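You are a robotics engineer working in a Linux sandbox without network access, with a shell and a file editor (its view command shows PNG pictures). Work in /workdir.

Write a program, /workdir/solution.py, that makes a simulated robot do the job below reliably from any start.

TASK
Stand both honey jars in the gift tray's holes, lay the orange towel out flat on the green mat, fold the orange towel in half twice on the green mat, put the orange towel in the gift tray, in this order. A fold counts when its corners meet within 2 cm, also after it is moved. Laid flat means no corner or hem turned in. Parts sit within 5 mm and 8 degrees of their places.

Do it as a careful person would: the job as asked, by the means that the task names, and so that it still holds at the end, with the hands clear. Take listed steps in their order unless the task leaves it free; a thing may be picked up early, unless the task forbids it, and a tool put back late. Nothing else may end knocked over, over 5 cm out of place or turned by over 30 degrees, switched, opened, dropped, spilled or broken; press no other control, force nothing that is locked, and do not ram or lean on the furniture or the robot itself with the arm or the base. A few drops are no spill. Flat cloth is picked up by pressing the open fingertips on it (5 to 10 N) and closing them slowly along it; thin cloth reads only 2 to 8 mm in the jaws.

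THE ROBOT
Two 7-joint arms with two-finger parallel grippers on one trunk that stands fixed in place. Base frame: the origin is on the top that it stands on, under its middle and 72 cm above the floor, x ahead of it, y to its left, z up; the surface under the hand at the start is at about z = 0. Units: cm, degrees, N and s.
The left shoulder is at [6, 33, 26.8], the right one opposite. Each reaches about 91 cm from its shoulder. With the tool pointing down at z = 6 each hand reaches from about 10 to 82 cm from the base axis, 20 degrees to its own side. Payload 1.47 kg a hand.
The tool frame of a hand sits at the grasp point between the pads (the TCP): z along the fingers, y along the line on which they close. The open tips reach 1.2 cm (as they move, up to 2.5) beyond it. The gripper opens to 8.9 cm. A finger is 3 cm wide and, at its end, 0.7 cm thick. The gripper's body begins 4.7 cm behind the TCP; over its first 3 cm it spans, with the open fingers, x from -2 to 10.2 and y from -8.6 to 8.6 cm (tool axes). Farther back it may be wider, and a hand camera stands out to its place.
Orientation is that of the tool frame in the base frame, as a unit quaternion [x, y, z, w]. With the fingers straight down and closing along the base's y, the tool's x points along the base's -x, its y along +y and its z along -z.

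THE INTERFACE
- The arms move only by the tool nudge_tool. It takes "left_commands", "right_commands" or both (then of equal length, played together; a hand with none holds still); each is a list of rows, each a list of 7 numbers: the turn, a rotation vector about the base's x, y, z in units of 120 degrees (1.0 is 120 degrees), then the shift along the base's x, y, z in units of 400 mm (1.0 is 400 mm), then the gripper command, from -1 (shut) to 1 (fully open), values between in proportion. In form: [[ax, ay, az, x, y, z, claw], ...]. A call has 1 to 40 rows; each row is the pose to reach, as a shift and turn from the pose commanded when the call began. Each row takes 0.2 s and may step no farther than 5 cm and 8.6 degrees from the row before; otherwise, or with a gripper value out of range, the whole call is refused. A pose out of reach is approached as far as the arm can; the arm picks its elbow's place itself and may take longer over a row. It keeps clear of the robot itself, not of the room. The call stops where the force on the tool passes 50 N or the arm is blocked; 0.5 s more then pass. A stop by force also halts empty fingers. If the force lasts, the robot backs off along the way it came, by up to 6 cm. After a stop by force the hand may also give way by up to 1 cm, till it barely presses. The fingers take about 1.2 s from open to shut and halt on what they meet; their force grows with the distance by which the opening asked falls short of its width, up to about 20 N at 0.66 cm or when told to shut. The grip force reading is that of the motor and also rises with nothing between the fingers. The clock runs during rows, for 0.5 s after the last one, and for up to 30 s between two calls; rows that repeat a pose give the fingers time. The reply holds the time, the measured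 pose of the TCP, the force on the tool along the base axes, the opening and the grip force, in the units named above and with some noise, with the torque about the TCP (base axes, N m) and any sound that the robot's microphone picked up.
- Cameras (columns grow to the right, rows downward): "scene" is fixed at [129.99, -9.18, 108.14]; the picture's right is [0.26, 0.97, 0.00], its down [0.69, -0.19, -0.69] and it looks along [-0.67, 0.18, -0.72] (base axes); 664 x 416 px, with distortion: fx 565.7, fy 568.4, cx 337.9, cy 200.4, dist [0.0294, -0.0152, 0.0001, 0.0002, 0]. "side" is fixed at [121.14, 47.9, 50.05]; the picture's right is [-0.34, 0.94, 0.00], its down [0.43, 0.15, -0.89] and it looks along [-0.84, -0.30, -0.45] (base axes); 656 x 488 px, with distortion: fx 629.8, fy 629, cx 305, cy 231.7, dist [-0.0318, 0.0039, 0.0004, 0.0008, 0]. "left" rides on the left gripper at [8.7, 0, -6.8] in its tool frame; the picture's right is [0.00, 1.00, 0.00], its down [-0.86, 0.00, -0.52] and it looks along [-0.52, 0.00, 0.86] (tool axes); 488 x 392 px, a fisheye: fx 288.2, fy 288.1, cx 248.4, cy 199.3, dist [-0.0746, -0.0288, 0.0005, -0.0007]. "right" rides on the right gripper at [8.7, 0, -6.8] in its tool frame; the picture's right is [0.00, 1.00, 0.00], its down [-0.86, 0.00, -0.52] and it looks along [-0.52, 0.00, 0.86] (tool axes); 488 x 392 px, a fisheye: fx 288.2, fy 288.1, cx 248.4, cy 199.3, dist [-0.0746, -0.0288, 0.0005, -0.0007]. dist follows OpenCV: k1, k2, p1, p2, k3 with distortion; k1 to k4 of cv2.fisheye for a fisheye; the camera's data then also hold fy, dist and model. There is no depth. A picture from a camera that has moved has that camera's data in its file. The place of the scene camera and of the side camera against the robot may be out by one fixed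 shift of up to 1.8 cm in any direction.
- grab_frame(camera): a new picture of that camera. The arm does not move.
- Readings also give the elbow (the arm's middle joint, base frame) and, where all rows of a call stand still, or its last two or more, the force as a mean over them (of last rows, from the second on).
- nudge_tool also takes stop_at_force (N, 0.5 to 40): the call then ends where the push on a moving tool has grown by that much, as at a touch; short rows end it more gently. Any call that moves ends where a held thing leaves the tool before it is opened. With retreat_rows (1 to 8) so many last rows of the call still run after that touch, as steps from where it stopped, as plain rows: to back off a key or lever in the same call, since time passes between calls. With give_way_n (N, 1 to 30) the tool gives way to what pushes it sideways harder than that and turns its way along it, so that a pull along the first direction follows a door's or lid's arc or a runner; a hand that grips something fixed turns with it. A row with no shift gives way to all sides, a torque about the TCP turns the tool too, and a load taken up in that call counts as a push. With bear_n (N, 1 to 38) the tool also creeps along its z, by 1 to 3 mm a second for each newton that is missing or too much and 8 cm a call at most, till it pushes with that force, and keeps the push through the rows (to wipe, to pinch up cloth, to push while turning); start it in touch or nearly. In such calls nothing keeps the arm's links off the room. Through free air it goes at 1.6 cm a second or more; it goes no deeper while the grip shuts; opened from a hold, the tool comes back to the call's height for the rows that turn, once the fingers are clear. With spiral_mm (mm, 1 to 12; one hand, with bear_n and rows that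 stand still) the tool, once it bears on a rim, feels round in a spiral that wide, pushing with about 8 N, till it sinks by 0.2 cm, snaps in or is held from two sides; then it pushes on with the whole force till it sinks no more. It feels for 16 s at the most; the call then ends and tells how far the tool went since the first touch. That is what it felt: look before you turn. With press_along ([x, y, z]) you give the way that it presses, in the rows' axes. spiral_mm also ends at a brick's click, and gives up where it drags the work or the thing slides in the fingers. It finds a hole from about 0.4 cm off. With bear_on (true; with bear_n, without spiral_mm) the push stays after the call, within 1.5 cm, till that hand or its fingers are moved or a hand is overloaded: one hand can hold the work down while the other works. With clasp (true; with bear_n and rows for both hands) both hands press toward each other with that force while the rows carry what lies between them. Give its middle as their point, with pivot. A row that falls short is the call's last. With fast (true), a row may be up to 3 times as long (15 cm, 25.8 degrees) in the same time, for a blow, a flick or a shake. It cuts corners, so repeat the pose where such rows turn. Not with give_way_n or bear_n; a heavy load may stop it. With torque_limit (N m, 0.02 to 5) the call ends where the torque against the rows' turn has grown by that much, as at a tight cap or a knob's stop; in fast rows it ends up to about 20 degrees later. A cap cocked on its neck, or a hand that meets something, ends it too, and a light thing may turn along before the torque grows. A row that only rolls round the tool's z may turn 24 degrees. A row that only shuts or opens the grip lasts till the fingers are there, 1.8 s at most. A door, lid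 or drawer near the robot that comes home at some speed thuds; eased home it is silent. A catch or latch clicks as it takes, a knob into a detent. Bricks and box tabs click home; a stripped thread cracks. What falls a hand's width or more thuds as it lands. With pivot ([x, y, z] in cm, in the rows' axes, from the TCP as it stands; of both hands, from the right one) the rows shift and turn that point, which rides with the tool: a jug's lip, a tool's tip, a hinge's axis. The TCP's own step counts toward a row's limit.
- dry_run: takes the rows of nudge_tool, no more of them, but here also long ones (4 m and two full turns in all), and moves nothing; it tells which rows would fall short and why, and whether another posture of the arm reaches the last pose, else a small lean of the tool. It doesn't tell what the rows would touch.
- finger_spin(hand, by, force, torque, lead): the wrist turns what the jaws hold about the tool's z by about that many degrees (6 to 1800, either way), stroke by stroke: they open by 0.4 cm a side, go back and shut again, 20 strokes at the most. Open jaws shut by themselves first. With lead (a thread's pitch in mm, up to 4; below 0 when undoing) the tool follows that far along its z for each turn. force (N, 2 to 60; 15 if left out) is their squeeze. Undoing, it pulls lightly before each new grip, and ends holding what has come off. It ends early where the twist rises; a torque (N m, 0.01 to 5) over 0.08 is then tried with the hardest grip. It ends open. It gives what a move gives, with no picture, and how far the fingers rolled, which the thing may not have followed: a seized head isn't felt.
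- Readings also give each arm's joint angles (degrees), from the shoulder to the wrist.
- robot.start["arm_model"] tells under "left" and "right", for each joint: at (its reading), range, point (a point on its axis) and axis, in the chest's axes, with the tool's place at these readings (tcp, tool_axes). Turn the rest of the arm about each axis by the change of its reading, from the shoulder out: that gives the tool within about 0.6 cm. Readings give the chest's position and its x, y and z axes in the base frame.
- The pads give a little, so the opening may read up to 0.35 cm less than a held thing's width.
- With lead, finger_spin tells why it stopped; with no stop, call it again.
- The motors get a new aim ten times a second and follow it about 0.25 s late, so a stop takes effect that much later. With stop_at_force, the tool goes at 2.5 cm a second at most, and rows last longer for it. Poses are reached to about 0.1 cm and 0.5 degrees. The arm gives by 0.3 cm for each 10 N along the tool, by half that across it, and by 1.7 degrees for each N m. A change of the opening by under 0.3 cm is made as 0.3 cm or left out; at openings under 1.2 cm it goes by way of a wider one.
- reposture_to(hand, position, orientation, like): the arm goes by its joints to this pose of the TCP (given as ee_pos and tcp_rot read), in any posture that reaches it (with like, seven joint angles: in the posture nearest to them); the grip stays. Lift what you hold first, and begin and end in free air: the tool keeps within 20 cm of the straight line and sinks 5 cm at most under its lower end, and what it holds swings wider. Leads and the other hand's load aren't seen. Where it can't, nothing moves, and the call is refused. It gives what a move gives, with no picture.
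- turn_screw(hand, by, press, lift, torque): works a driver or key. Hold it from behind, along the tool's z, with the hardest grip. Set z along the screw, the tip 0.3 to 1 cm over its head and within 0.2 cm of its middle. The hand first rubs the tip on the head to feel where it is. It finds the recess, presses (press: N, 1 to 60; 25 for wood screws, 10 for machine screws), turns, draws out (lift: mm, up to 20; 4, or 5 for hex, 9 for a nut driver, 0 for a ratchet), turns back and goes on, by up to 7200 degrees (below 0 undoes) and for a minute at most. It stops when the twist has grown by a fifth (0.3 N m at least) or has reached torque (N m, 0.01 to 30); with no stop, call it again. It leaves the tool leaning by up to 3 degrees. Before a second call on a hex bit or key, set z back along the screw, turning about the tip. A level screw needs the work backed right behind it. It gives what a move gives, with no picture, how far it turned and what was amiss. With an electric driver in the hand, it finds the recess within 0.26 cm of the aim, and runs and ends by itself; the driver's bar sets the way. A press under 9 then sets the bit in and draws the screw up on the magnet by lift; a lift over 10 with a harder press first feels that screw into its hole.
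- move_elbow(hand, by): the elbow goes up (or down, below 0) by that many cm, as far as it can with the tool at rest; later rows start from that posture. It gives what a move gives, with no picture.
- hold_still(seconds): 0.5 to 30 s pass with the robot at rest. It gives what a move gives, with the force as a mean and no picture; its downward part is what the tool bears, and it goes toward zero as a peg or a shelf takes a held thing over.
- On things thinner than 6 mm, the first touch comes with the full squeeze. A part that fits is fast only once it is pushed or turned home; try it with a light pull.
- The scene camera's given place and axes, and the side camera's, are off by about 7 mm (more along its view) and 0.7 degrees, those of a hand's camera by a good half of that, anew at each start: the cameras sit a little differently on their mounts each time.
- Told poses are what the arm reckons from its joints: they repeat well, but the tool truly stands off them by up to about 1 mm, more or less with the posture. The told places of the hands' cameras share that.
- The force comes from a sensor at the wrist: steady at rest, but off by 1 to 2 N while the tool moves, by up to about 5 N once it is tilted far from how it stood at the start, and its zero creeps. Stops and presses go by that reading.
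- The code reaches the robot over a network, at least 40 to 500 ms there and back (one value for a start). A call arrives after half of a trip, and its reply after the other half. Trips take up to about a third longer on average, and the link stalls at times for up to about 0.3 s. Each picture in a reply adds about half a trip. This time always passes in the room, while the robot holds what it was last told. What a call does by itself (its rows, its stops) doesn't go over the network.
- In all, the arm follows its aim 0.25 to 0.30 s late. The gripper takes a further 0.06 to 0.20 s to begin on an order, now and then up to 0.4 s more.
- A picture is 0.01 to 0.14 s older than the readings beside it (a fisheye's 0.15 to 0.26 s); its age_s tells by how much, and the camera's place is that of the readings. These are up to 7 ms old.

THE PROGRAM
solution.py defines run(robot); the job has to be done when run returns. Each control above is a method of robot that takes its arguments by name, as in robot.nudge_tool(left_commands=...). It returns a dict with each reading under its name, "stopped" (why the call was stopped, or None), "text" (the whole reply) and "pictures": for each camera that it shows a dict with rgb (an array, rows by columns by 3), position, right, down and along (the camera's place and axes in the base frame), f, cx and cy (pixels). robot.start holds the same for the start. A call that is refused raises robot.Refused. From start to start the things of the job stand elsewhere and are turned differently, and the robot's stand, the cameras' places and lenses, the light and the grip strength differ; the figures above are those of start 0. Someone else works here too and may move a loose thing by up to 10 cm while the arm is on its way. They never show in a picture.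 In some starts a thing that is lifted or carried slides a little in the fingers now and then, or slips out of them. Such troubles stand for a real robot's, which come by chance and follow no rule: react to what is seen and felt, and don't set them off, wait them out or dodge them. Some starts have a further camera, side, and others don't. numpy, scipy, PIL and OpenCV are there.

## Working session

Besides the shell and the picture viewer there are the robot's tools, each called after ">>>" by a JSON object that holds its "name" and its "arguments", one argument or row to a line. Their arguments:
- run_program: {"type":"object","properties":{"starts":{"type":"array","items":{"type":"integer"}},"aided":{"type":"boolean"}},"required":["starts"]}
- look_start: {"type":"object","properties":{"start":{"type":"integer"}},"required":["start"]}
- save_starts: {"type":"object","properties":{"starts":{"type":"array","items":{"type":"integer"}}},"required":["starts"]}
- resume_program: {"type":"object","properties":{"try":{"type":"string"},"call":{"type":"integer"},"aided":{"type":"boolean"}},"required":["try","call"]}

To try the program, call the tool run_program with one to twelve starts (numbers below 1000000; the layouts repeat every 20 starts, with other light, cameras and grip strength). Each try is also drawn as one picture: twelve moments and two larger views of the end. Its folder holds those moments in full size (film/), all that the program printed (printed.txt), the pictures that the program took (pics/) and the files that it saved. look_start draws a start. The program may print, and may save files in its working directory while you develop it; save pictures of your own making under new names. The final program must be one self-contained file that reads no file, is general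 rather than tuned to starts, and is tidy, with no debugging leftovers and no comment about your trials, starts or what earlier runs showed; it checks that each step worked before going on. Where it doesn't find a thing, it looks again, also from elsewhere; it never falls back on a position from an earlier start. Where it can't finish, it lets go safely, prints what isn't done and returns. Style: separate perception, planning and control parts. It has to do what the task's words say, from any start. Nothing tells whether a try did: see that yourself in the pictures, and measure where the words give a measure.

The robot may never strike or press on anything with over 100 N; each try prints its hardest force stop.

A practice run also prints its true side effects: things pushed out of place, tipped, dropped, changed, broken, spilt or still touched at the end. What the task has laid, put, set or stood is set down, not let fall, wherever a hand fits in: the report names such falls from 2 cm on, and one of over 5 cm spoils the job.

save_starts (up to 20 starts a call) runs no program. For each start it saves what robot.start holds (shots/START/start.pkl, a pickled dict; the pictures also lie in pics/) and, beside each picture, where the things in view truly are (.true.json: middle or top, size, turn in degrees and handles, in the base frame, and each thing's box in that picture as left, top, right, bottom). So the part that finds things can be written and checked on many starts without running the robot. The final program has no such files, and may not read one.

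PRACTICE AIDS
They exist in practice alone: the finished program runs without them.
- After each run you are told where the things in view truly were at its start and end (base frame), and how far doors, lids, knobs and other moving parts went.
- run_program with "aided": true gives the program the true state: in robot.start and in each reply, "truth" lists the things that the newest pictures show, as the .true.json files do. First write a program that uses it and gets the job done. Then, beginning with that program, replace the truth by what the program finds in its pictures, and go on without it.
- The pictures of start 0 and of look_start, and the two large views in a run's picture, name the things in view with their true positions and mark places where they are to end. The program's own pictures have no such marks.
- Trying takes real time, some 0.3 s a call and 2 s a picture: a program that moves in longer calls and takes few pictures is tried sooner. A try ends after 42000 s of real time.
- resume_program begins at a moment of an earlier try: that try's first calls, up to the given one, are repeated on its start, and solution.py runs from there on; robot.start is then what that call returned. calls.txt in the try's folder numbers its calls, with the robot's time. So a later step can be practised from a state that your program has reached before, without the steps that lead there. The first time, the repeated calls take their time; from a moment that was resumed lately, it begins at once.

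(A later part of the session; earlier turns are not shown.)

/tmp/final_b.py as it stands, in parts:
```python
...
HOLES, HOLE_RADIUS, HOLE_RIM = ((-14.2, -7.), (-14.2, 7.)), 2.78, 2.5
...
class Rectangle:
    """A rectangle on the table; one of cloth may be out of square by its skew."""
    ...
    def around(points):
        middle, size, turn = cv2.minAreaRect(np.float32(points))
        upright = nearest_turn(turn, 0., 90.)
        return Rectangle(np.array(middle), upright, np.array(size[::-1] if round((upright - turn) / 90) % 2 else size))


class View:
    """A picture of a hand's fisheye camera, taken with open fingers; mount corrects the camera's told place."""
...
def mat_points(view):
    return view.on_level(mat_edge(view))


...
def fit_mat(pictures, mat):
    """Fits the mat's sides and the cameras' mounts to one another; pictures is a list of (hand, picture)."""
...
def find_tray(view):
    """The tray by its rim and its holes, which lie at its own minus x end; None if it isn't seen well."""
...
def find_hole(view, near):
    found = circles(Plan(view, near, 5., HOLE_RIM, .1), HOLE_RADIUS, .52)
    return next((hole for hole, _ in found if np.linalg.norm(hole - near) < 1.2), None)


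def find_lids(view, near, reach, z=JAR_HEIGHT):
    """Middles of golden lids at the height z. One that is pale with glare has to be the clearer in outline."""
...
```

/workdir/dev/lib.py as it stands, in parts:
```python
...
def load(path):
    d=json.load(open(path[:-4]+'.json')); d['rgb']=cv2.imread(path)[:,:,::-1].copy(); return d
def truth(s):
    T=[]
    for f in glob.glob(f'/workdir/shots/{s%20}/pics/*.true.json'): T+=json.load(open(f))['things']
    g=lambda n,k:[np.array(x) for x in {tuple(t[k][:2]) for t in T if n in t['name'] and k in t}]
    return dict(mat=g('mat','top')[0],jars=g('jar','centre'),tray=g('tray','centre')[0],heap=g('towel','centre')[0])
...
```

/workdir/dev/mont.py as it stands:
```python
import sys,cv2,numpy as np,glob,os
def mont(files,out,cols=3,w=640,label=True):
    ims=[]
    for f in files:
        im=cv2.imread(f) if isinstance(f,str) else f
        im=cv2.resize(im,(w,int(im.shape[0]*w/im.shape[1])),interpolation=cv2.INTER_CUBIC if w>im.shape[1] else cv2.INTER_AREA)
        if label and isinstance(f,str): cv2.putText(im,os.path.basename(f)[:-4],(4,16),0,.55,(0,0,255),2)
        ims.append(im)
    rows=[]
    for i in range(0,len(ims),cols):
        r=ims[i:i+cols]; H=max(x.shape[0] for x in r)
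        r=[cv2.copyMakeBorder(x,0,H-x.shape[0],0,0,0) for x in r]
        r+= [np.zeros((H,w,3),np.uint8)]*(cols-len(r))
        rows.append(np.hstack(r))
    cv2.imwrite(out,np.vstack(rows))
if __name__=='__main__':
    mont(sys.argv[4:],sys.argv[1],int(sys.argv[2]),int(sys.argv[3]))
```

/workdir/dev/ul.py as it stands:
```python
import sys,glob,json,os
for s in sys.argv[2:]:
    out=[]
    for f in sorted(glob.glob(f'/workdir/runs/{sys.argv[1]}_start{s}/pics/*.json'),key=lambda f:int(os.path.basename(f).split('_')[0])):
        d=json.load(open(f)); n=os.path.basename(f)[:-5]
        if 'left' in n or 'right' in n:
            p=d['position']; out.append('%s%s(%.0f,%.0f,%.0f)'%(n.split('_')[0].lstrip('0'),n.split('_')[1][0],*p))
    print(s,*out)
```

>>> {"name": "run_program", "arguments": {
  "starts": [528,529,530,531,532,533,534,535,536,537,538,539]
}}

```text
start 528: the program ran to its end; ended at 1957 s after 841 calls; force stops 0; side effects: none; picture: runs/161_start528/film.png
truly, at the start (base frame, cm): little honey jar middle [33.8, 18.6, 3.8], turned 128.0 degrees; little honey jar middle [35.5, 29.6, 3.8], turned 92.0 degrees; orange towel middle [44.5, -22.0, 2.1], its own corners [[33.7, -31.2, 0.6], [35.2, -22.8, 0.1], [56.4, -16.7, 0.7], [40.2, -26.2, 5.6]], 20% lying open; green mat top [35.0, 10.5, 0.0], turned 90.0 degrees; gift tray top [42.5, 48.0, 0.5], turned 90.0 degrees; gift tray middle [39.0, 48.0, 1.8], turned 90.0 degrees
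truly, at the end (base frame, cm): little honey jar middle [33.8, 18.6, 3.8], turned 128.0 degrees; little honey jar middle [40.5, 2.2, 3.8], turned -122.0 degrees; orange towel middle [44.5, -22.0, 2.1], its own corners [[33.7, -31.2, 0.6], [35.2, -22.8, 0.1], [56.4, -16.7, 0.7], [40.2, -26.2, 5.6]], 20% lying open; green mat top [35.0, 10.5, 0.0], turned 90.0 degrees; gift tray top [42.5, 48.0, 0.5], turned 90.0 degrees; gift tray middle [39.0, 48.0, 1.8], turned 90.0 degrees
Not done, because a jar does not stand in its hole: stand both jars in the holes; lay the towel flat, fold it twice and put it in the tray

start 529: the program ran to its end; ended at 4716 s after 1702 calls; force stops 0; side effects: none; picture: runs/161_start529/film.png
truly, at the start (base frame, cm): little honey jar middle [31.9, 21.9, 3.8], turned 71.0 degrees; little honey jar middle [35.3, 31.6, 3.8], turned 54.0 degrees; orange towel middle [39.5, -17.0, 2.1], its own corners [[28.7, -26.2, 0.6], [30.3, -17.8, 0.1], [51.4, -11.7, 0.7], [35.2, -21.2, 5.6]], 20% lying open; green mat top [30.0, 15.5, 0.0], turned 90.0 degrees; gift tray top [37.5, 53.0, 0.5], turned 90.0 degrees; gift tray middle [34.0, 53.0, 1.8], turned 90.0 degrees
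truly, at the end (base frame, cm): little honey jar middle [18.8, 49.0, 4.3], turned 157.0 degrees; little honey jar middle [19.7, 62.9, 4.3], turned 120.0 degrees; orange towel middle [39.8, 8.5, 0.6], its own corners [[51.2, 21.6, 0.3], [48.9, -4.9, 0.1], [48.8, -5.4, 0.4], [51.0, 20.3, 0.9]], 42% lying open; green mat top [30.0, 15.5, 0.0], turned 90.0 degrees; gift tray top [36.8, 54.5, 0.5], turned 86.0 degrees; gift tray middle [33.4, 54.8, 1.8], turned 86.0 degrees
Starting the towel anew, because the towel is out of shape
Starting the towel anew, because the towel is out of shape
Starting the towel anew, because the towel does not lie flat
Starting the towel anew, because the towel does not come up evenly
Starting the towel anew, because the corners of the folds do not meet
Starting the towel anew, because the corners of the folds do not meet
Starting the towel anew, because the towel is out of shape
Starting the towel anew, because the fingers are empty
Starting the towel anew, because the towel did not open out
Not done, because the towel does not come up evenly: lay the towel flat, fold it twice and put it in the tray

start 530: the program ran to its end; ended at 721 s after 280 calls; force stops 0; side effects: none; picture: runs/161_start530/film.png
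truly, at the start (base frame, cm): little honey jar middle [35.6, 19.3, 3.8], turned 72.0 degrees; little honey jar middle [34.8, 32.1, 3.8], turned 77.0 degrees; orange towel middle [44.5, -22.0, 2.1], its own corners [[33.7, -31.2, 0.6], [35.2, -22.8, 0.1], [56.4, -16.7, 0.7], [40.2, -26.2, 5.6]], 20% lying open; green mat top [35.0, 10.5, 0.0], turned 90.0 degrees; gift tray top [42.5, 48.0, 0.5], turned 90.0 degrees; gift tray middle [39.0, 48.0, 1.8], turned 90.0 degrees
truly, at the end (base frame, cm): little honey jar middle [24.7, 40.7, 4.3], turned 107.0 degrees; little honey jar middle [24.5, 54.9, 4.3], turned 131.0 degrees; orange towel middle [42.9, 48.0, 0.9], its own corners [[33.2, 40.0, 0.6], [33.0, 40.0, 1.5], [33.3, 39.6, 1.1], [33.3, 39.6, 0.9]], 26% lying open; green mat top [35.0, 10.5, 0.0], turned 90.0 degrees; gift tray top [42.4, 47.7, 0.5], turned 89.0 degrees; gift tray middle [38.9, 47.7, 1.8], turned 89.0 degrees

start 531: the program ran to its end; ended at 1131 s after 417 calls; force stops 0; side effects: none; picture: runs/161_start531/film.png
truly, at the start (base frame, cm): little honey jar middle [34.2, 24.0, 3.8], turned 64.0 degrees; little honey jar middle [38.8, 32.5, 3.8], turned 115.0 degrees; orange towel middle [44.5, -17.0, 2.1], its own corners [[33.7, -26.2, 0.6], [35.3, -17.8, 0.1], [56.4, -11.7, 0.7], [40.3, -21.1, 5.6]], 20% lying open; green mat top [35.0, 15.5, 0.0], turned 90.0 degrees; gift tray top [42.4, 53.0, 0.5], turned 90.0 degrees; gift tray middle [39.0, 53.0, 1.8], turned 90.0 degrees
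truly, at the end (base frame, cm): little honey jar middle [24.8, 46.5, 4.3], turned 117.0 degrees; little honey jar middle [25.0, 60.3, 4.3], turned 156.0 degrees; orange towel middle [42.6, 52.7, 0.9], its own corners [[32.9, 44.6, 1.0], [33.2, 44.5, 1.1], [33.4, 44.7, 1.4], [32.9, 45.1, 0.6]], 26% lying open; green mat top [35.0, 15.5, 0.0], turned 90.0 degrees; gift tray top [42.5, 53.2, 0.5], turned 90.0 degrees; gift tray middle [39.0, 53.2, 1.8], turned 90.0 degrees
Starting the towel anew, because fell short
Starting the towel anew, because the hands do not hold a long hem

start 532: the program ran to its end; ended at 736 s after 287 calls; force stops 0; side effects: none; picture: runs/161_start532/film.png
truly, at the start (base frame, cm): little honey jar middle [43.3, 15.0, 3.8], turned 74.0 degrees; little honey jar middle [38.2, 25.1, 3.8], turned 78.0 degrees; orange towel middle [49.5, -27.0, 2.1], its own corners [[38.7, -36.2, 0.6], [40.2, -27.8, 0.1], [61.4, -21.7, 0.7], [45.2, -31.2, 5.6]], 20% lying open; green mat top [40.0, 5.5, 0.0], turned 90.0 degrees; gift tray top [47.5, 43.0, 0.5], turned 90.0 degrees; gift tray middle [44.0, 43.0, 1.8], turned 90.0 degrees
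truly, at the end (base frame, cm): little honey jar middle [29.8, 50.1, 4.3], turned 165.0 degrees; little honey jar middle [29.8, 36.0, 4.3], turned 96.0 degrees; orange towel middle [48.2, 43.7, 1.0], its own corners [[39.1, 35.2, 0.6], [38.6, 35.4, 1.4], [38.9, 34.7, 0.9], [39.1, 34.8, 0.8]], 26% lying open; green mat top [40.0, 5.5, 0.0], turned 90.0 degrees; gift tray top [47.5, 43.0, 0.5], turned 90.0 degrees; gift tray middle [44.0, 43.0, 1.8], turned 90.0 degrees

start 533: the program ran to its end; ended at 857 s after 301 calls; force stops 0; side effects: none; picture: runs/161_start533/film.png
truly, at the start (base frame, cm): little honey jar middle [33.6, 19.1, 3.8], turned 96.0 degrees; little honey jar middle [36.3, 29.7, 3.8], turned 122.0 degrees; orange towel middle [44.5, -22.0, 2.1], its own corners [[33.7, -31.2, 0.6], [35.2, -22.8, 0.1], [56.4, -16.7, 0.7], [40.2, -26.2, 5.6]], 20% lying open; green mat top [35.0, 10.5, 0.0], turned 90.0 degrees; gift tray top [42.5, 48.0, 0.5], turned 90.0 degrees; gift tray middle [39.0, 48.0, 1.8], turned 90.0 degrees
truly, at the end (base frame, cm): little honey jar middle [24.6, 44.1, 4.3], turned 148.0 degrees; little honey jar middle [25.3, 57.8, 4.3], turned 145.0 degrees; orange towel middle [42.4, 50.5, 0.9], its own corners [[32.4, 43.1, 0.6], [33.1, 42.8, 2.5], [32.7, 42.3, 1.4], [32.7, 42.5, 0.7]], 26% lying open; green mat top [35.0, 10.5, 0.0], turned 90.0 degrees; gift tray top [42.4, 49.8, 0.5], turned 86.0 degrees; gift tray middle [39.0, 50.0, 1.8], turned 86.0 degrees

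start 534: the program ran to its end; ended at 1092 s after 404 calls; force stops 0; side effects: none; picture: runs/161_start534/film.png
truly, at the start (base frame, cm): little honey jar middle [32.8, 25.5, 3.8], turned 64.0 degrees; little honey jar middle [39.9, 36.0, 3.8], turned 54.0 degrees; orange towel middle [44.5, -17.0, 2.1], its own corners [[33.7, -26.2, 0.6], [35.3, -17.8, 0.1], [56.4, -11.7, 0.7], [40.2, -21.2, 5.6]], 20% lying open; green mat top [35.0, 15.5, 0.0], turned 90.0 degrees; gift tray top [42.5, 53.0, 0.5], turned 90.0 degrees; gift tray middle [39.0, 53.0, 1.8], turned 90.0 degrees
truly, at the end (base frame, cm): little honey jar middle [25.0, 45.8, 4.3], turned 114.0 degrees; little honey jar middle [25.0, 59.9, 4.3], turned 103.0 degrees; orange towel middle [42.4, 52.5, 1.5], its own corners [[35.2, 44.5, 0.6], [32.9, 44.9, 1.4], [33.1, 44.1, 1.2], [33.2, 44.3, 0.8]], 24% lying open; green mat top [35.0, 15.5, 0.0], turned 90.0 degrees; gift tray top [42.5, 53.0, 0.5], turned 90.0 degrees; gift tray middle [39.0, 53.0, 1.8], turned 90.0 degrees
Starting the towel anew, because the hands do not get opposite corners

start 535: the program ran to its end; ended at 960 s after 373 calls; force stops 0; side effects: none; picture: runs/161_start535/film.png
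truly, at the start (base frame, cm): little honey jar middle [41.4, 16.6, 3.8], turned 103.0 degrees; little honey jar middle [39.2, 25.0, 3.8], turned 66.0 degrees; orange towel middle [49.5, -27.0, 2.1], its own corners [[38.7, -36.2, 0.6], [40.3, -27.8, 0.1], [61.4, -21.7, 0.7], [45.3, -31.1, 5.6]], 20% lying open; green mat top [40.0, 5.5, 0.0], turned 90.0 degrees; gift tray top [47.4, 43.0, 0.5], turned 90.0 degrees; gift tray middle [44.0, 43.0, 1.8], turned 90.0 degrees
truly, at the end (base frame, cm): little honey jar middle [29.8, 36.1, 4.3], turned 167.0 degrees; little honey jar middle [29.9, 50.0, 4.3], turned 145.0 degrees; orange towel middle [46.7, 42.2, 1.1], its own corners [[39.0, 32.7, 1.5], [39.2, 33.0, 0.6], [39.0, 32.7, 0.7], [39.4, 32.7, 0.8]], 25% lying open; green mat top [40.0, 5.5, 0.0], turned 90.0 degrees; gift tray top [47.5, 43.0, 0.5], turned 90.0 degrees; gift tray middle [44.0, 43.0, 1.8], turned 90.0 degrees
Starting the towel anew, because stopped in row 12 (left hand): the held thing left the tool; the commanded pose is now the measured one
Starting the towel anew, because stopped in row 12 (right hand): the held thing left the tool; the commanded pose is now the measured one

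start 536: the program ran to its end; ended at 1512 s after 541 calls; force stops 0; side effects: none; picture: runs/161_start536/film.png
truly, at the start (base frame, cm): little honey jar middle [20.8, 20.2, 3.8], turned 124.0 degrees; little honey jar middle [23.8, 37.1, 3.8], turned 96.0 degrees; orange towel middle [29.5, -17.0, 2.1], its own corners [[18.7, -26.2, 0.6], [20.3, -17.8, 0.1], [41.4, -11.7, 0.7], [25.2, -21.2, 5.6]], 20% lying open; green mat top [20.0, 15.5, 0.0], turned 90.0 degrees; gift tray top [27.5, 53.0, 0.5], turned 90.0 degrees; gift tray middle [24.0, 53.0, 1.8], turned 90.0 degrees
truly, at the end (base frame, cm): little honey jar middle [9.8, 60.0, 4.3], turned -114.0 degrees; little honey jar middle [9.8, 46.0, 4.3], turned 157.0 degrees; orange towel middle [27.8, 53.5, 0.9], its own corners [[18.2, 45.9, 0.6], [18.5, 45.8, 2.0], [18.4, 45.2, 1.2], [19.1, 46.0, 0.8]], 26% lying open; green mat top [20.0, 15.5, 0.0], turned 90.0 degrees; gift tray top [27.5, 53.0, 0.5], turned 90.0 degrees; gift tray middle [24.0, 53.0, 1.8], turned 90.0 degrees
Starting the towel anew, because the towel did not open out
Starting the towel anew, because the towel did not open out
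Starting the towel anew, because the towel is out of shape

start 537: the program ran to its end; ended at 419 s after 192 calls; force stops 0; side effects: none; picture: runs/161_start537/film.png
truly, at the start (base frame, cm): little honey jar middle [18.4, 22.1, 3.8], turned 60.0 degrees; little honey jar middle [24.8, 31.5, 3.8], turned 77.0 degrees; orange towel middle [29.5, -17.0, 2.1], its own corners [[18.7, -26.2, 0.6], [20.3, -17.8, 0.1], [41.4, -11.7, 0.7], [25.2, -21.2, 5.6]], 20% lying open; green mat top [20.0, 15.5, 0.0], turned 90.0 degrees; gift tray top [27.5, 53.0, 0.5], turned 90.0 degrees; gift tray middle [24.0, 53.0, 1.8], turned 90.0 degrees
truly, at the end (base frame, cm): little honey jar middle [18.4, 22.1, 3.8], turned 60.0 degrees; little honey jar middle [17.0, 28.2, 3.8], turned 101.0 degrees; orange towel middle [29.5, -17.0, 2.1], its own corners [[18.7, -26.2, 0.6], [20.3, -17.8, 0.1], [41.4, -11.7, 0.7], [25.2, -21.2, 5.6]], 20% lying open; green mat top [20.0, 15.5, 0.0], turned 90.0 degrees; gift tray top [27.5, 53.0, 0.5], turned 90.0 degrees; gift tray middle [24.0, 53.0, 1.8], turned 90.0 degrees
Not done, because a jar does not stand in its hole: stand both jars in the holes; lay the towel flat, fold it twice and put it in the tray

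start 538: the program ran to its end; ended at 5015 s after 1869 calls; force stops 0; side effects: none; picture: runs/161_start538/film.png
truly, at the start (base frame, cm): little honey jar middle [32.9, 20.7, 3.8], turned 115.0 degrees; little honey jar middle [33.3, 29.1, 3.8], turned 80.0 degrees; orange towel middle [44.5, -22.0, 2.1], its own corners [[33.7, -31.2, 0.6], [35.2, -22.8, 0.1], [56.4, -16.7, 0.7], [40.2, -26.2, 5.6]], 20% lying open; green mat top [35.0, 10.5, 0.0], turned 90.0 degrees; gift tray top [42.5, 48.0, 0.5], turned 90.0 degrees; gift tray middle [39.0, 48.0, 1.8], turned 90.0 degrees
truly, at the end (base frame, cm): little honey jar middle [24.7, 43.0, 4.3], turned -3.0 degrees; little honey jar middle [25.1, 56.6, 4.3], turned 136.0 degrees; orange towel middle [40.7, -0.6, 0.4], its own corners [[34.9, -13.4, 0.1], [37.2, -9.5, 0.3], [36.6, -11.5, 0.1], [34.9, -12.5, 1.4]], 29% lying open; green mat top [35.0, 10.5, 0.0], turned 90.0 degrees; gift tray top [42.5, 49.2, 0.5], turned 88.0 degrees; gift tray middle [39.0, 49.3, 1.8], turned 88.0 degrees
Starting the towel anew, because the towel does not come up evenly
Starting the towel anew, because the fingers are empty
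Starting the towel anew, because the towel does not come up evenly
Starting the towel anew, because the corners of the folds do not meet
Starting the towel anew, because the fingers are empty
Starting the towel anew, because the hands do not hold a long hem
Starting the towel anew, because the hands do not hold a long hem
Starting the towel anew, because the hands do not hold a long hem
Starting the towel anew, because the towel did not open out
Not done, because the corners of the folds do not meet: lay the towel flat, fold it twice and put it in the tray

start 539: the program ran to its end; ended at 1062 s after 353 calls; force stops 0; side effects: none; picture: runs/161_start539/film.png
truly, at the start (base frame, cm): little honey jar middle [30.2, 20.6, 3.8], turned 126.0 degrees; little honey jar middle [28.6, 34.8, 3.8], turned 96.0 degrees; orange towel middle [39.5, -17.0, 2.1], its own corners [[28.7, -26.2, 0.6], [30.3, -17.8, 0.1], [51.4, -11.7, 0.7], [35.3, -21.1, 5.6]], 20% lying open; green mat top [30.0, 15.5, 0.0], turned 90.0 degrees; gift tray top [37.4, 53.0, 0.5], turned 90.0 degrees; gift tray middle [34.0, 53.0, 1.8], turned 90.0 degrees
truly, at the end (base frame, cm): little honey jar middle [19.9, 60.0, 4.3], turned -144.0 degrees; little honey jar middle [19.9, 45.9, 4.3], turned 134.0 degrees; orange towel middle [37.9, 53.3, 0.9], its own corners [[28.8, 44.7, 1.2], [29.0, 44.9, 0.6], [28.6, 45.4, 0.6], [28.8, 44.8, 1.4]], 26% lying open; green mat top [30.0, 15.5, 0.0], turned 90.0 degrees; gift tray top [37.5, 53.0, 0.5], turned 90.0 degrees; gift tray middle [34.0, 53.0, 1.8], turned 90.0 degrees
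Starting the towel anew, because the fingers are empty
```

```bash
cd /workdir && cat > dev/t57.py <<'EOF'
exec(open('/workdir/dev/lib.py').read())
from multiprocessing import Pool
def one(d):
    s=int(d.split('start')[1]); T=truth(s)
    F=[f for f in sorted(glob.glob(d+'/pics/0*.png')) if ('left' in f or 'right' in f) and not os.path.basename(f).startswith('000')]
    pics=[('left' if 'left' in f else 'right',load(f)) for f in F[1:6]]
    mat=Rectangle.around(np.concatenate([mat_points(View(p)) for _,p in pics[:3]]))
    mat,M=fit_mat(pics,mat); V=lambda f:View(load(f),M['left'])
    tray=find_tray(V(F[6])); out=[s,'mat',mat.middle-T['mat'],mat.size,'L',M['left'],'tray',tray and tray.middle-T['tray']]
    for h in HOLES:
        r=find_hole(V(F[7]),T['tray']+h)
        if r is not None: out+=['hole',r-T['tray']-h]
    for j in T['jars']:
        out+=[l-j for l in find_lids(V(F[9]),j,5.) if np.linalg.norm(l-j)<2]
    return out
with Pool(6) as P:
    for o in P.map(one,sorted(glob.glob('/workdir/runs/161_*'))+sorted(glob.glob('/workdir/runs/156_*'))[:3]): print(*o)
EOF
python3 dev/t57.py; sed -n 20,60p runs/161_start537/calls.txt | tr '\n' ';'
```

```text
528 mat [-0.01  0.01] [46.02 51.01] L [ 0.11 -0.01  0.14 -0.06 -0.2  -0.02] tray [ 0.13 -0.1 ] hole [ 0.26 -0.1 ]
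529 mat [0.09 0.07] [45.99 50.99] L [ 0.19  0.24 -0.33  0.36 -0.01 -0.25] tray [-0.18 -0.06] hole [-0.01  0.02] hole [-0.26 -0.02] [-0.03  0.25] [0.01 0.26]
530 mat [0.05 0.04] [45.97 50.98] L [-0.13  0.2  -0.65  0.39  0.14 -0.01] tray [-0.19 -0.13] hole [-0.09 -0.17] hole [ 0.08 -0.06] [-0.15 -0.03] [-0.15 -0.07]
531 mat [-0.02  0.04] [45.98 50.99] L [ 0.17  0.42 -0.29  0.12 -0.22  0.11] tray [-0.16 -0.09] hole [0.07 0.06] hole [0.17 0.11] [0.26 0.11] [0.08 0.01]
532 mat [0.09 0.01] [46. 51.] L [ 0.47 -0.01  0.01 -0.01 -0.35 -0.01] tray [-0.   -0.07] hole [-0.01 -0.  ] hole [0.09 0.11] [0.11 0.17] [0.13 0.08]
533 mat [-0.03  0.05] [45.96 50.98] L [ 0.14  0.18 -0.75 -0.11 -0.11 -0.  ] tray [-0.08 -0.06] hole [-0.07  0.02] hole [0.01 0.03] [0.08 0.2 ] [0.17 0.09]
534 mat [ 0.05 -0.09] [45.97 50.99] L [ 0.1   0.09 -1.35 -0.08 -0.12 -0.01] tray [-0.18 -0.2 ] hole [ 0.05 -0.18] hole [ 0.25 -0.14] [ 0.09 -0.21]
535 mat [0.06 0.02] [46.01 51.01] L [ 0.15 -0.02  0.71  0.07 -0.2  -0.12] tray [ 0.36 -0.06] hole [ 0.03 -0.14] hole [0.07 0.02] [0.02 0.03] [0.12 0.04]
536 mat [-0.04 -0.01] [45.99 51.  ] L [ 0.43 -0.08 -0.19 -0.11 -0.16 -0.09] tray [0.05 0.04] hole [-0.06  0.11] [0.07 0.09] [0.17 0.23]
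537 mat [ 0.03 -0.05] [45.93 50.96] L [ 0.22  0.23 -0.89  0.29  0.02 -0.12] tray [0.29 0.03] hole [0.07 0.1 ] [ 0.12 -0.02] [ 0.09 -0.09]
538 mat [ 0.04 -0.03] [46.   50.98] L [ 0.11  0.06 -0.18 -0.1  -0.17 -0.07] tray [-0.16 -0.06] hole [ 0.03 -0.18] hole [0.19 0.  ] [ 0.08 -0.03] [ 0.01 -0.03]
539 mat [0.01 0.05] [45.95 50.95] L [-0.08 -0.01 -1.31 -0.05 -0.04 -0.34] tray [0.2  0.06] hole [ 0.09 -0.07] hole [-0.   -0.07] [0.14 0.05] [ 0.07 -0.05]
500 mat [ 0.14 -0.03] [45.99 51.  ] L [0.05 0.08 0.57 0.2  0.04 0.02] tray [ 0.39 -0.06] hole [ 0.18 -0.02] [-0.09 -0.06] [-0.04 -0.03]
501 mat [ 0.04 -0.07] [46.   51.02] L [ 0.12  0.35  0.08  0.14 -0.09 -0.04] tray [ 0.31 -0.06] hole [ 0.07 -0.08] hole [ 0.12 -0.02] [0.12 0.04]
502 mat [0.05 0.11] [45.98 51.01] L [ 0.25  0.43 -0.51  0.18 -0.28  0.03] tray [-0.03 -0.18] hole [-0.08 -0.09] hole [ 0.01 -0.  ] [-0.01  0.05] [-0.03  0.1 ]
20 52.5 s grab_frame;21 53.0 s dry_run;22 56.2 s nudge_tool;23 56.4 s grab_frame;24 58.7 s nudge_tool;25 61.6 s nudge_tool;26 63.1 s nudge_tool;27 64.7 s hold_still;28 65.9 s nudge_tool;29 67.2 s nudge_tool;30 70.0 s nudge_tool;31 71.2 s reposture_to;32 72.5 s reposture_to;33 74.7 s nudge_tool;34 74.8 s grab_frame;35 77.7 s nudge_tool;36 77.8 s grab_frame;37 82.1 s nudge_tool;38 82.2 s grab_frame;39 86.6 s nudge_tool;40 86.7 s grab_frame;41 90.5 s hold_still;42 97.2 s nudge_tool;43 98.1 s reposture_to;44 99.0 s reposture_to;45 102.2 s nudge_tool;46 102.3 s grab_frame;47 108.5 s nudge_tool;48 108.6 s grab_frame;49 112.3 s nudge_tool;50 112.4 s grab_frame;51 117.7 s nudge_tool;52 117.8 s grab_frame;53 119.6 s hold_still;54 122.5 s nudge_tool;55 123.5 s reposture_to;56 124.4 s reposture_to;57 126.7 s nudge_tool;58 126.8 s grab_frame;59 129.6 s nudge_tool;60 129.7 s grab_frame;
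```

```bash
cd /workdir && python3 dev/ul.py 161 537 | cut -c130-1100; python3 dev/ul.py 161 528 | cut -c130-1500; python3 dev/ul.py 161 533 529 538 | cut -c130-620; sed -n 20,50p runs/161_start533/calls.txt | sed 's/nudge_tool/n/;s/grab_frame/G/;s/ s / /' | tr '\n' ';'
```

```text
,21) 28l(30,30,40) 31l(36,31,21) 45l(30,52,44) 48l(19,52,28) 50l(12,62,27) 53l(2,55,28) 60l(19,50,23) 64l(5,55,23) 66l(13,57,21) 69l(30,29,40) 76l(30,52,44) 78l(19,52,28) 81l(12,62,27) 83l(2,55,28) 91l(19,51,23) 94l(5,55,23) 96l(13,57,21) 99l(30,29,40) 105l(30,52,44) 108l(19,52,28) 110l(12,62,27) 113l(2,55,28) 120l(19,51,23) 123l(5,55,23) 125l(13,57,21) 127l(30,29,40) 134l(30,52,44) 136l(19,52,28) 138l(12,62,27) 141l(2,55,28) 148l(19,51,23) 150l(5,55,23) 152l(13,57,21) 155l(30,29,40) 161l(30,52,44) 163l(19,52,28) 166l(12,62,27) 168l(2,55,28) 175l(19,50,23) 177l(5,55,23) 179l(13,57,21) 182l(30,29,40) 188l(30,52,44) 190l(19,52,28) 192l(12,62,27) 195l(2,55,28) 201l(19,51,23) 204l(5,55,23) 206l(13,57,21) 208l(30,30,40) 214l(30,53,44) 217l(19,52,28) 219l(12,62,27) 221l(2,55,28)
2,25) 27l(37,25,40) 30l(44,29,26) 33l(35,21,28) 35l(44,29,28) 38l(36,38,28) 56l(35,-4,28) 58l(47,-3,28) 61l(46,9,28) 78l(34,-4,28) 81l(47,-3,28) 83l(46,9,28) 98l(35,-4,28) 100l(47,-3,28) 102l(46,9,28) 117l(35,-4,28) 119l(47,-3,28) 121l(46,9,28) 134l(39,48,44) 136l(30,41,28) 138l(32,53,28) 140l(19,55,28) 147l(33,53,25) 149l(22,63,25) 152l(31,62,25) 154l(37,24,40) 156l(29,-6,28) 159l(41,-7,28) 161l(42,6,28) 175l(34,-4,28) 177l(47,-3,28) 179l(46,9,28) 194l(35,-4,28) 196l(47,-3,28) 198l(46,9,28) 211l(35,-4,28) 213l(47,-3,28) 216l(46,9,28) 229l(34,-4,28) 231l(47,-3,28) 233l(46,9,28) 246l(35,-4,28) 248l(47,-3,28) 250l(46,9,28) 267l(39,48,44) 269l(30,41,28) 272l(32,53,28) 274l(20,55,28) 280l(33,53,25) 282l(22,63,25) 285l(31,62,25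) 287l(37,25,40) 289l(35,-6,28) 291l(47,-5,28) 293l(47,7,28) 306l(35,-4,28) 308l(47,-3,28) 310l(46,9,28) 323l(35,-4,28) 325l(47,-3,28) 327l(46,9,28) 340l(35,-4,28) 342l(47,-3,28) 344l(46,9,28) 357l(35,-4,28) 359l(47,-3,28) 361l(46,9,28) 374l(35,-4,28) 376l(47,-3,28) 378l(46,9,28) 395l(39,48,44) 397l(30,41,28) 399l(32,53,28) 401l(19,55,28) 407l(33,53,25) 410l(22,63,25) 412l(31,62,25) 414l(37,25,40) 416l(35,-3,28) 418l(47,-2,28) 420l(46,10,28) 433l(35,-4,28) 435l(47,-3,28) 437l(46,9,28) 449l(35,-4,28) 451l(47,-3,28) 454l(46,9,28) 466l(35,-4,28) 468l(47,-3,28) 470l(46,9,28) 483l(35,-4,28) 485l(47,-3,28) 487l(46,9,28) 499l(35,-4,28) 50
2,25) 28l(37,25,40) 31l(44,33,26) 43l(33,54,25) 46l(33,45,24) 48l(37,25,40) 52l(42,15,24) 64l(32,36,24) 67r(40,-12,44) 81l(36,-0,36) 92r(36,8,36) 94r(36,8,36) 112r(34,-12,16) 117r(44,-2,36) 136l(44,13,42) 150l(39,10,46) 169l(39,10,46) 172l(39,14,46) 187l(39,14,46) 195l(39,15,46) 197l(39,14,46) 216l(45,3,37) 223l(44,3,38) 226l(44,3,10) 227r(62,3,10) 245l(48,0,29) 265l(39,4,29) 267l(42,10,10) 275l(39,4,29) 277l(42,9,10) 285l(39,3,29) 287l(42,9,10) 293l(39,3,29) 295l(42,9,10) 298l(39,4,29)
,24) 27l(32,30,40) 30l(44,36,24) 44l(34,53,44) 47l(27,48,28) 50l(25,60,28) 52l(13,58,28) 60l(29,44,24) 63l(19,55,24) 65l(27,53,24) 68l(32,30,40) 71l(40,16,24) 83l(29,44,24) 85l(24,68,25) 88l(32,29,40) 91l(54,29,26) 102l(29,61,25) 105r(35,-7,44) 117l(36,5,36) 128r(36,8,36) 130r(36,8,36) 146r(34,-8,16) 152r(44,4,36) 170l(39,18,42) 183l(34,14,46) 189l(36,16,46) 211l(36,16,46) 219r(35,-7,44) 221l(35,-4,36) 231r(36,8,36) 238l(36,6,36) 247r(36,8,36) 249r(36,8,36) 265r(34,-10,16) 270l(44,20,36
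2,25) 27l(37,25,40) 30l(39,22,26) 44l(39,47,44) 47l(30,41,28) 49l(31,53,28) 52l(19,55,28) 59l(33,53,25) 62l(22,63,25) 64l(30,61,25) 67l(37,25,40) 70l(36,28,24) 82l(33,53,25) 84l(33,45,24) 86l(37,24,40) 90l(42,17,24) 104l(39,47,44) 107l(30,41,28) 109l(32,53,28) 112l(19,55,28) 119l(32,36,25) 122l(26,50,24) 124l(33,44,24) 126l(37,24,40) 129l(43,14,28) 131l(54,20,28) 133l(47,30,28) 149l(35,-4,28) 151l(47,-3,28) 154l(46,9,28) 157l(47,-6,24) 167l(32,36,25) 169r(40,-12,44) 181l(36,-1,36) 192l(
20 52.7 G;21 53.4 dry_run;22 56.8 n;23 57.1 G;24 59.9 n;25 62.9 n;26 64.6 n;27 68.2 n;28 71.5 n;29 73.2 n;30 74.6 n;31 78.1 n;32 78.4 G;33 82.0 n;34 82.3 G;35 85.9 n;36 86.2 G;37 87.1 dry_run;38 90.6 n;39 90.9 G;40 93.5 n;41 96.5 n;42 98.5 n;43 101.9 n;44 105.2 n;45 107.0 n;46 108.6 n;47 112.2 n;48 112.5 G;49 116.3 n;50 116.7 G;
```

```bash
cd /workdir; wc -l src/*.py; ls; cat dev/build.sh
```

```text
   58 src/a_head.py
  516 src/b_perception.py
  307 src/c_planning.py
  263 src/d_control.py
  570 src/e_job.py
 1714 total
data.jsonl
dev
keep
log.txt
pics
runs
shots
solution.py
src
start0
#!/bin/bash
# usage: build.sh [dev files...]
cd /workdir; cat src/[a-e]_*.py "$@" > solution.py; python3 -m pyflakes solution.py 2>/dev/null; python3 -c "import solution"
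```

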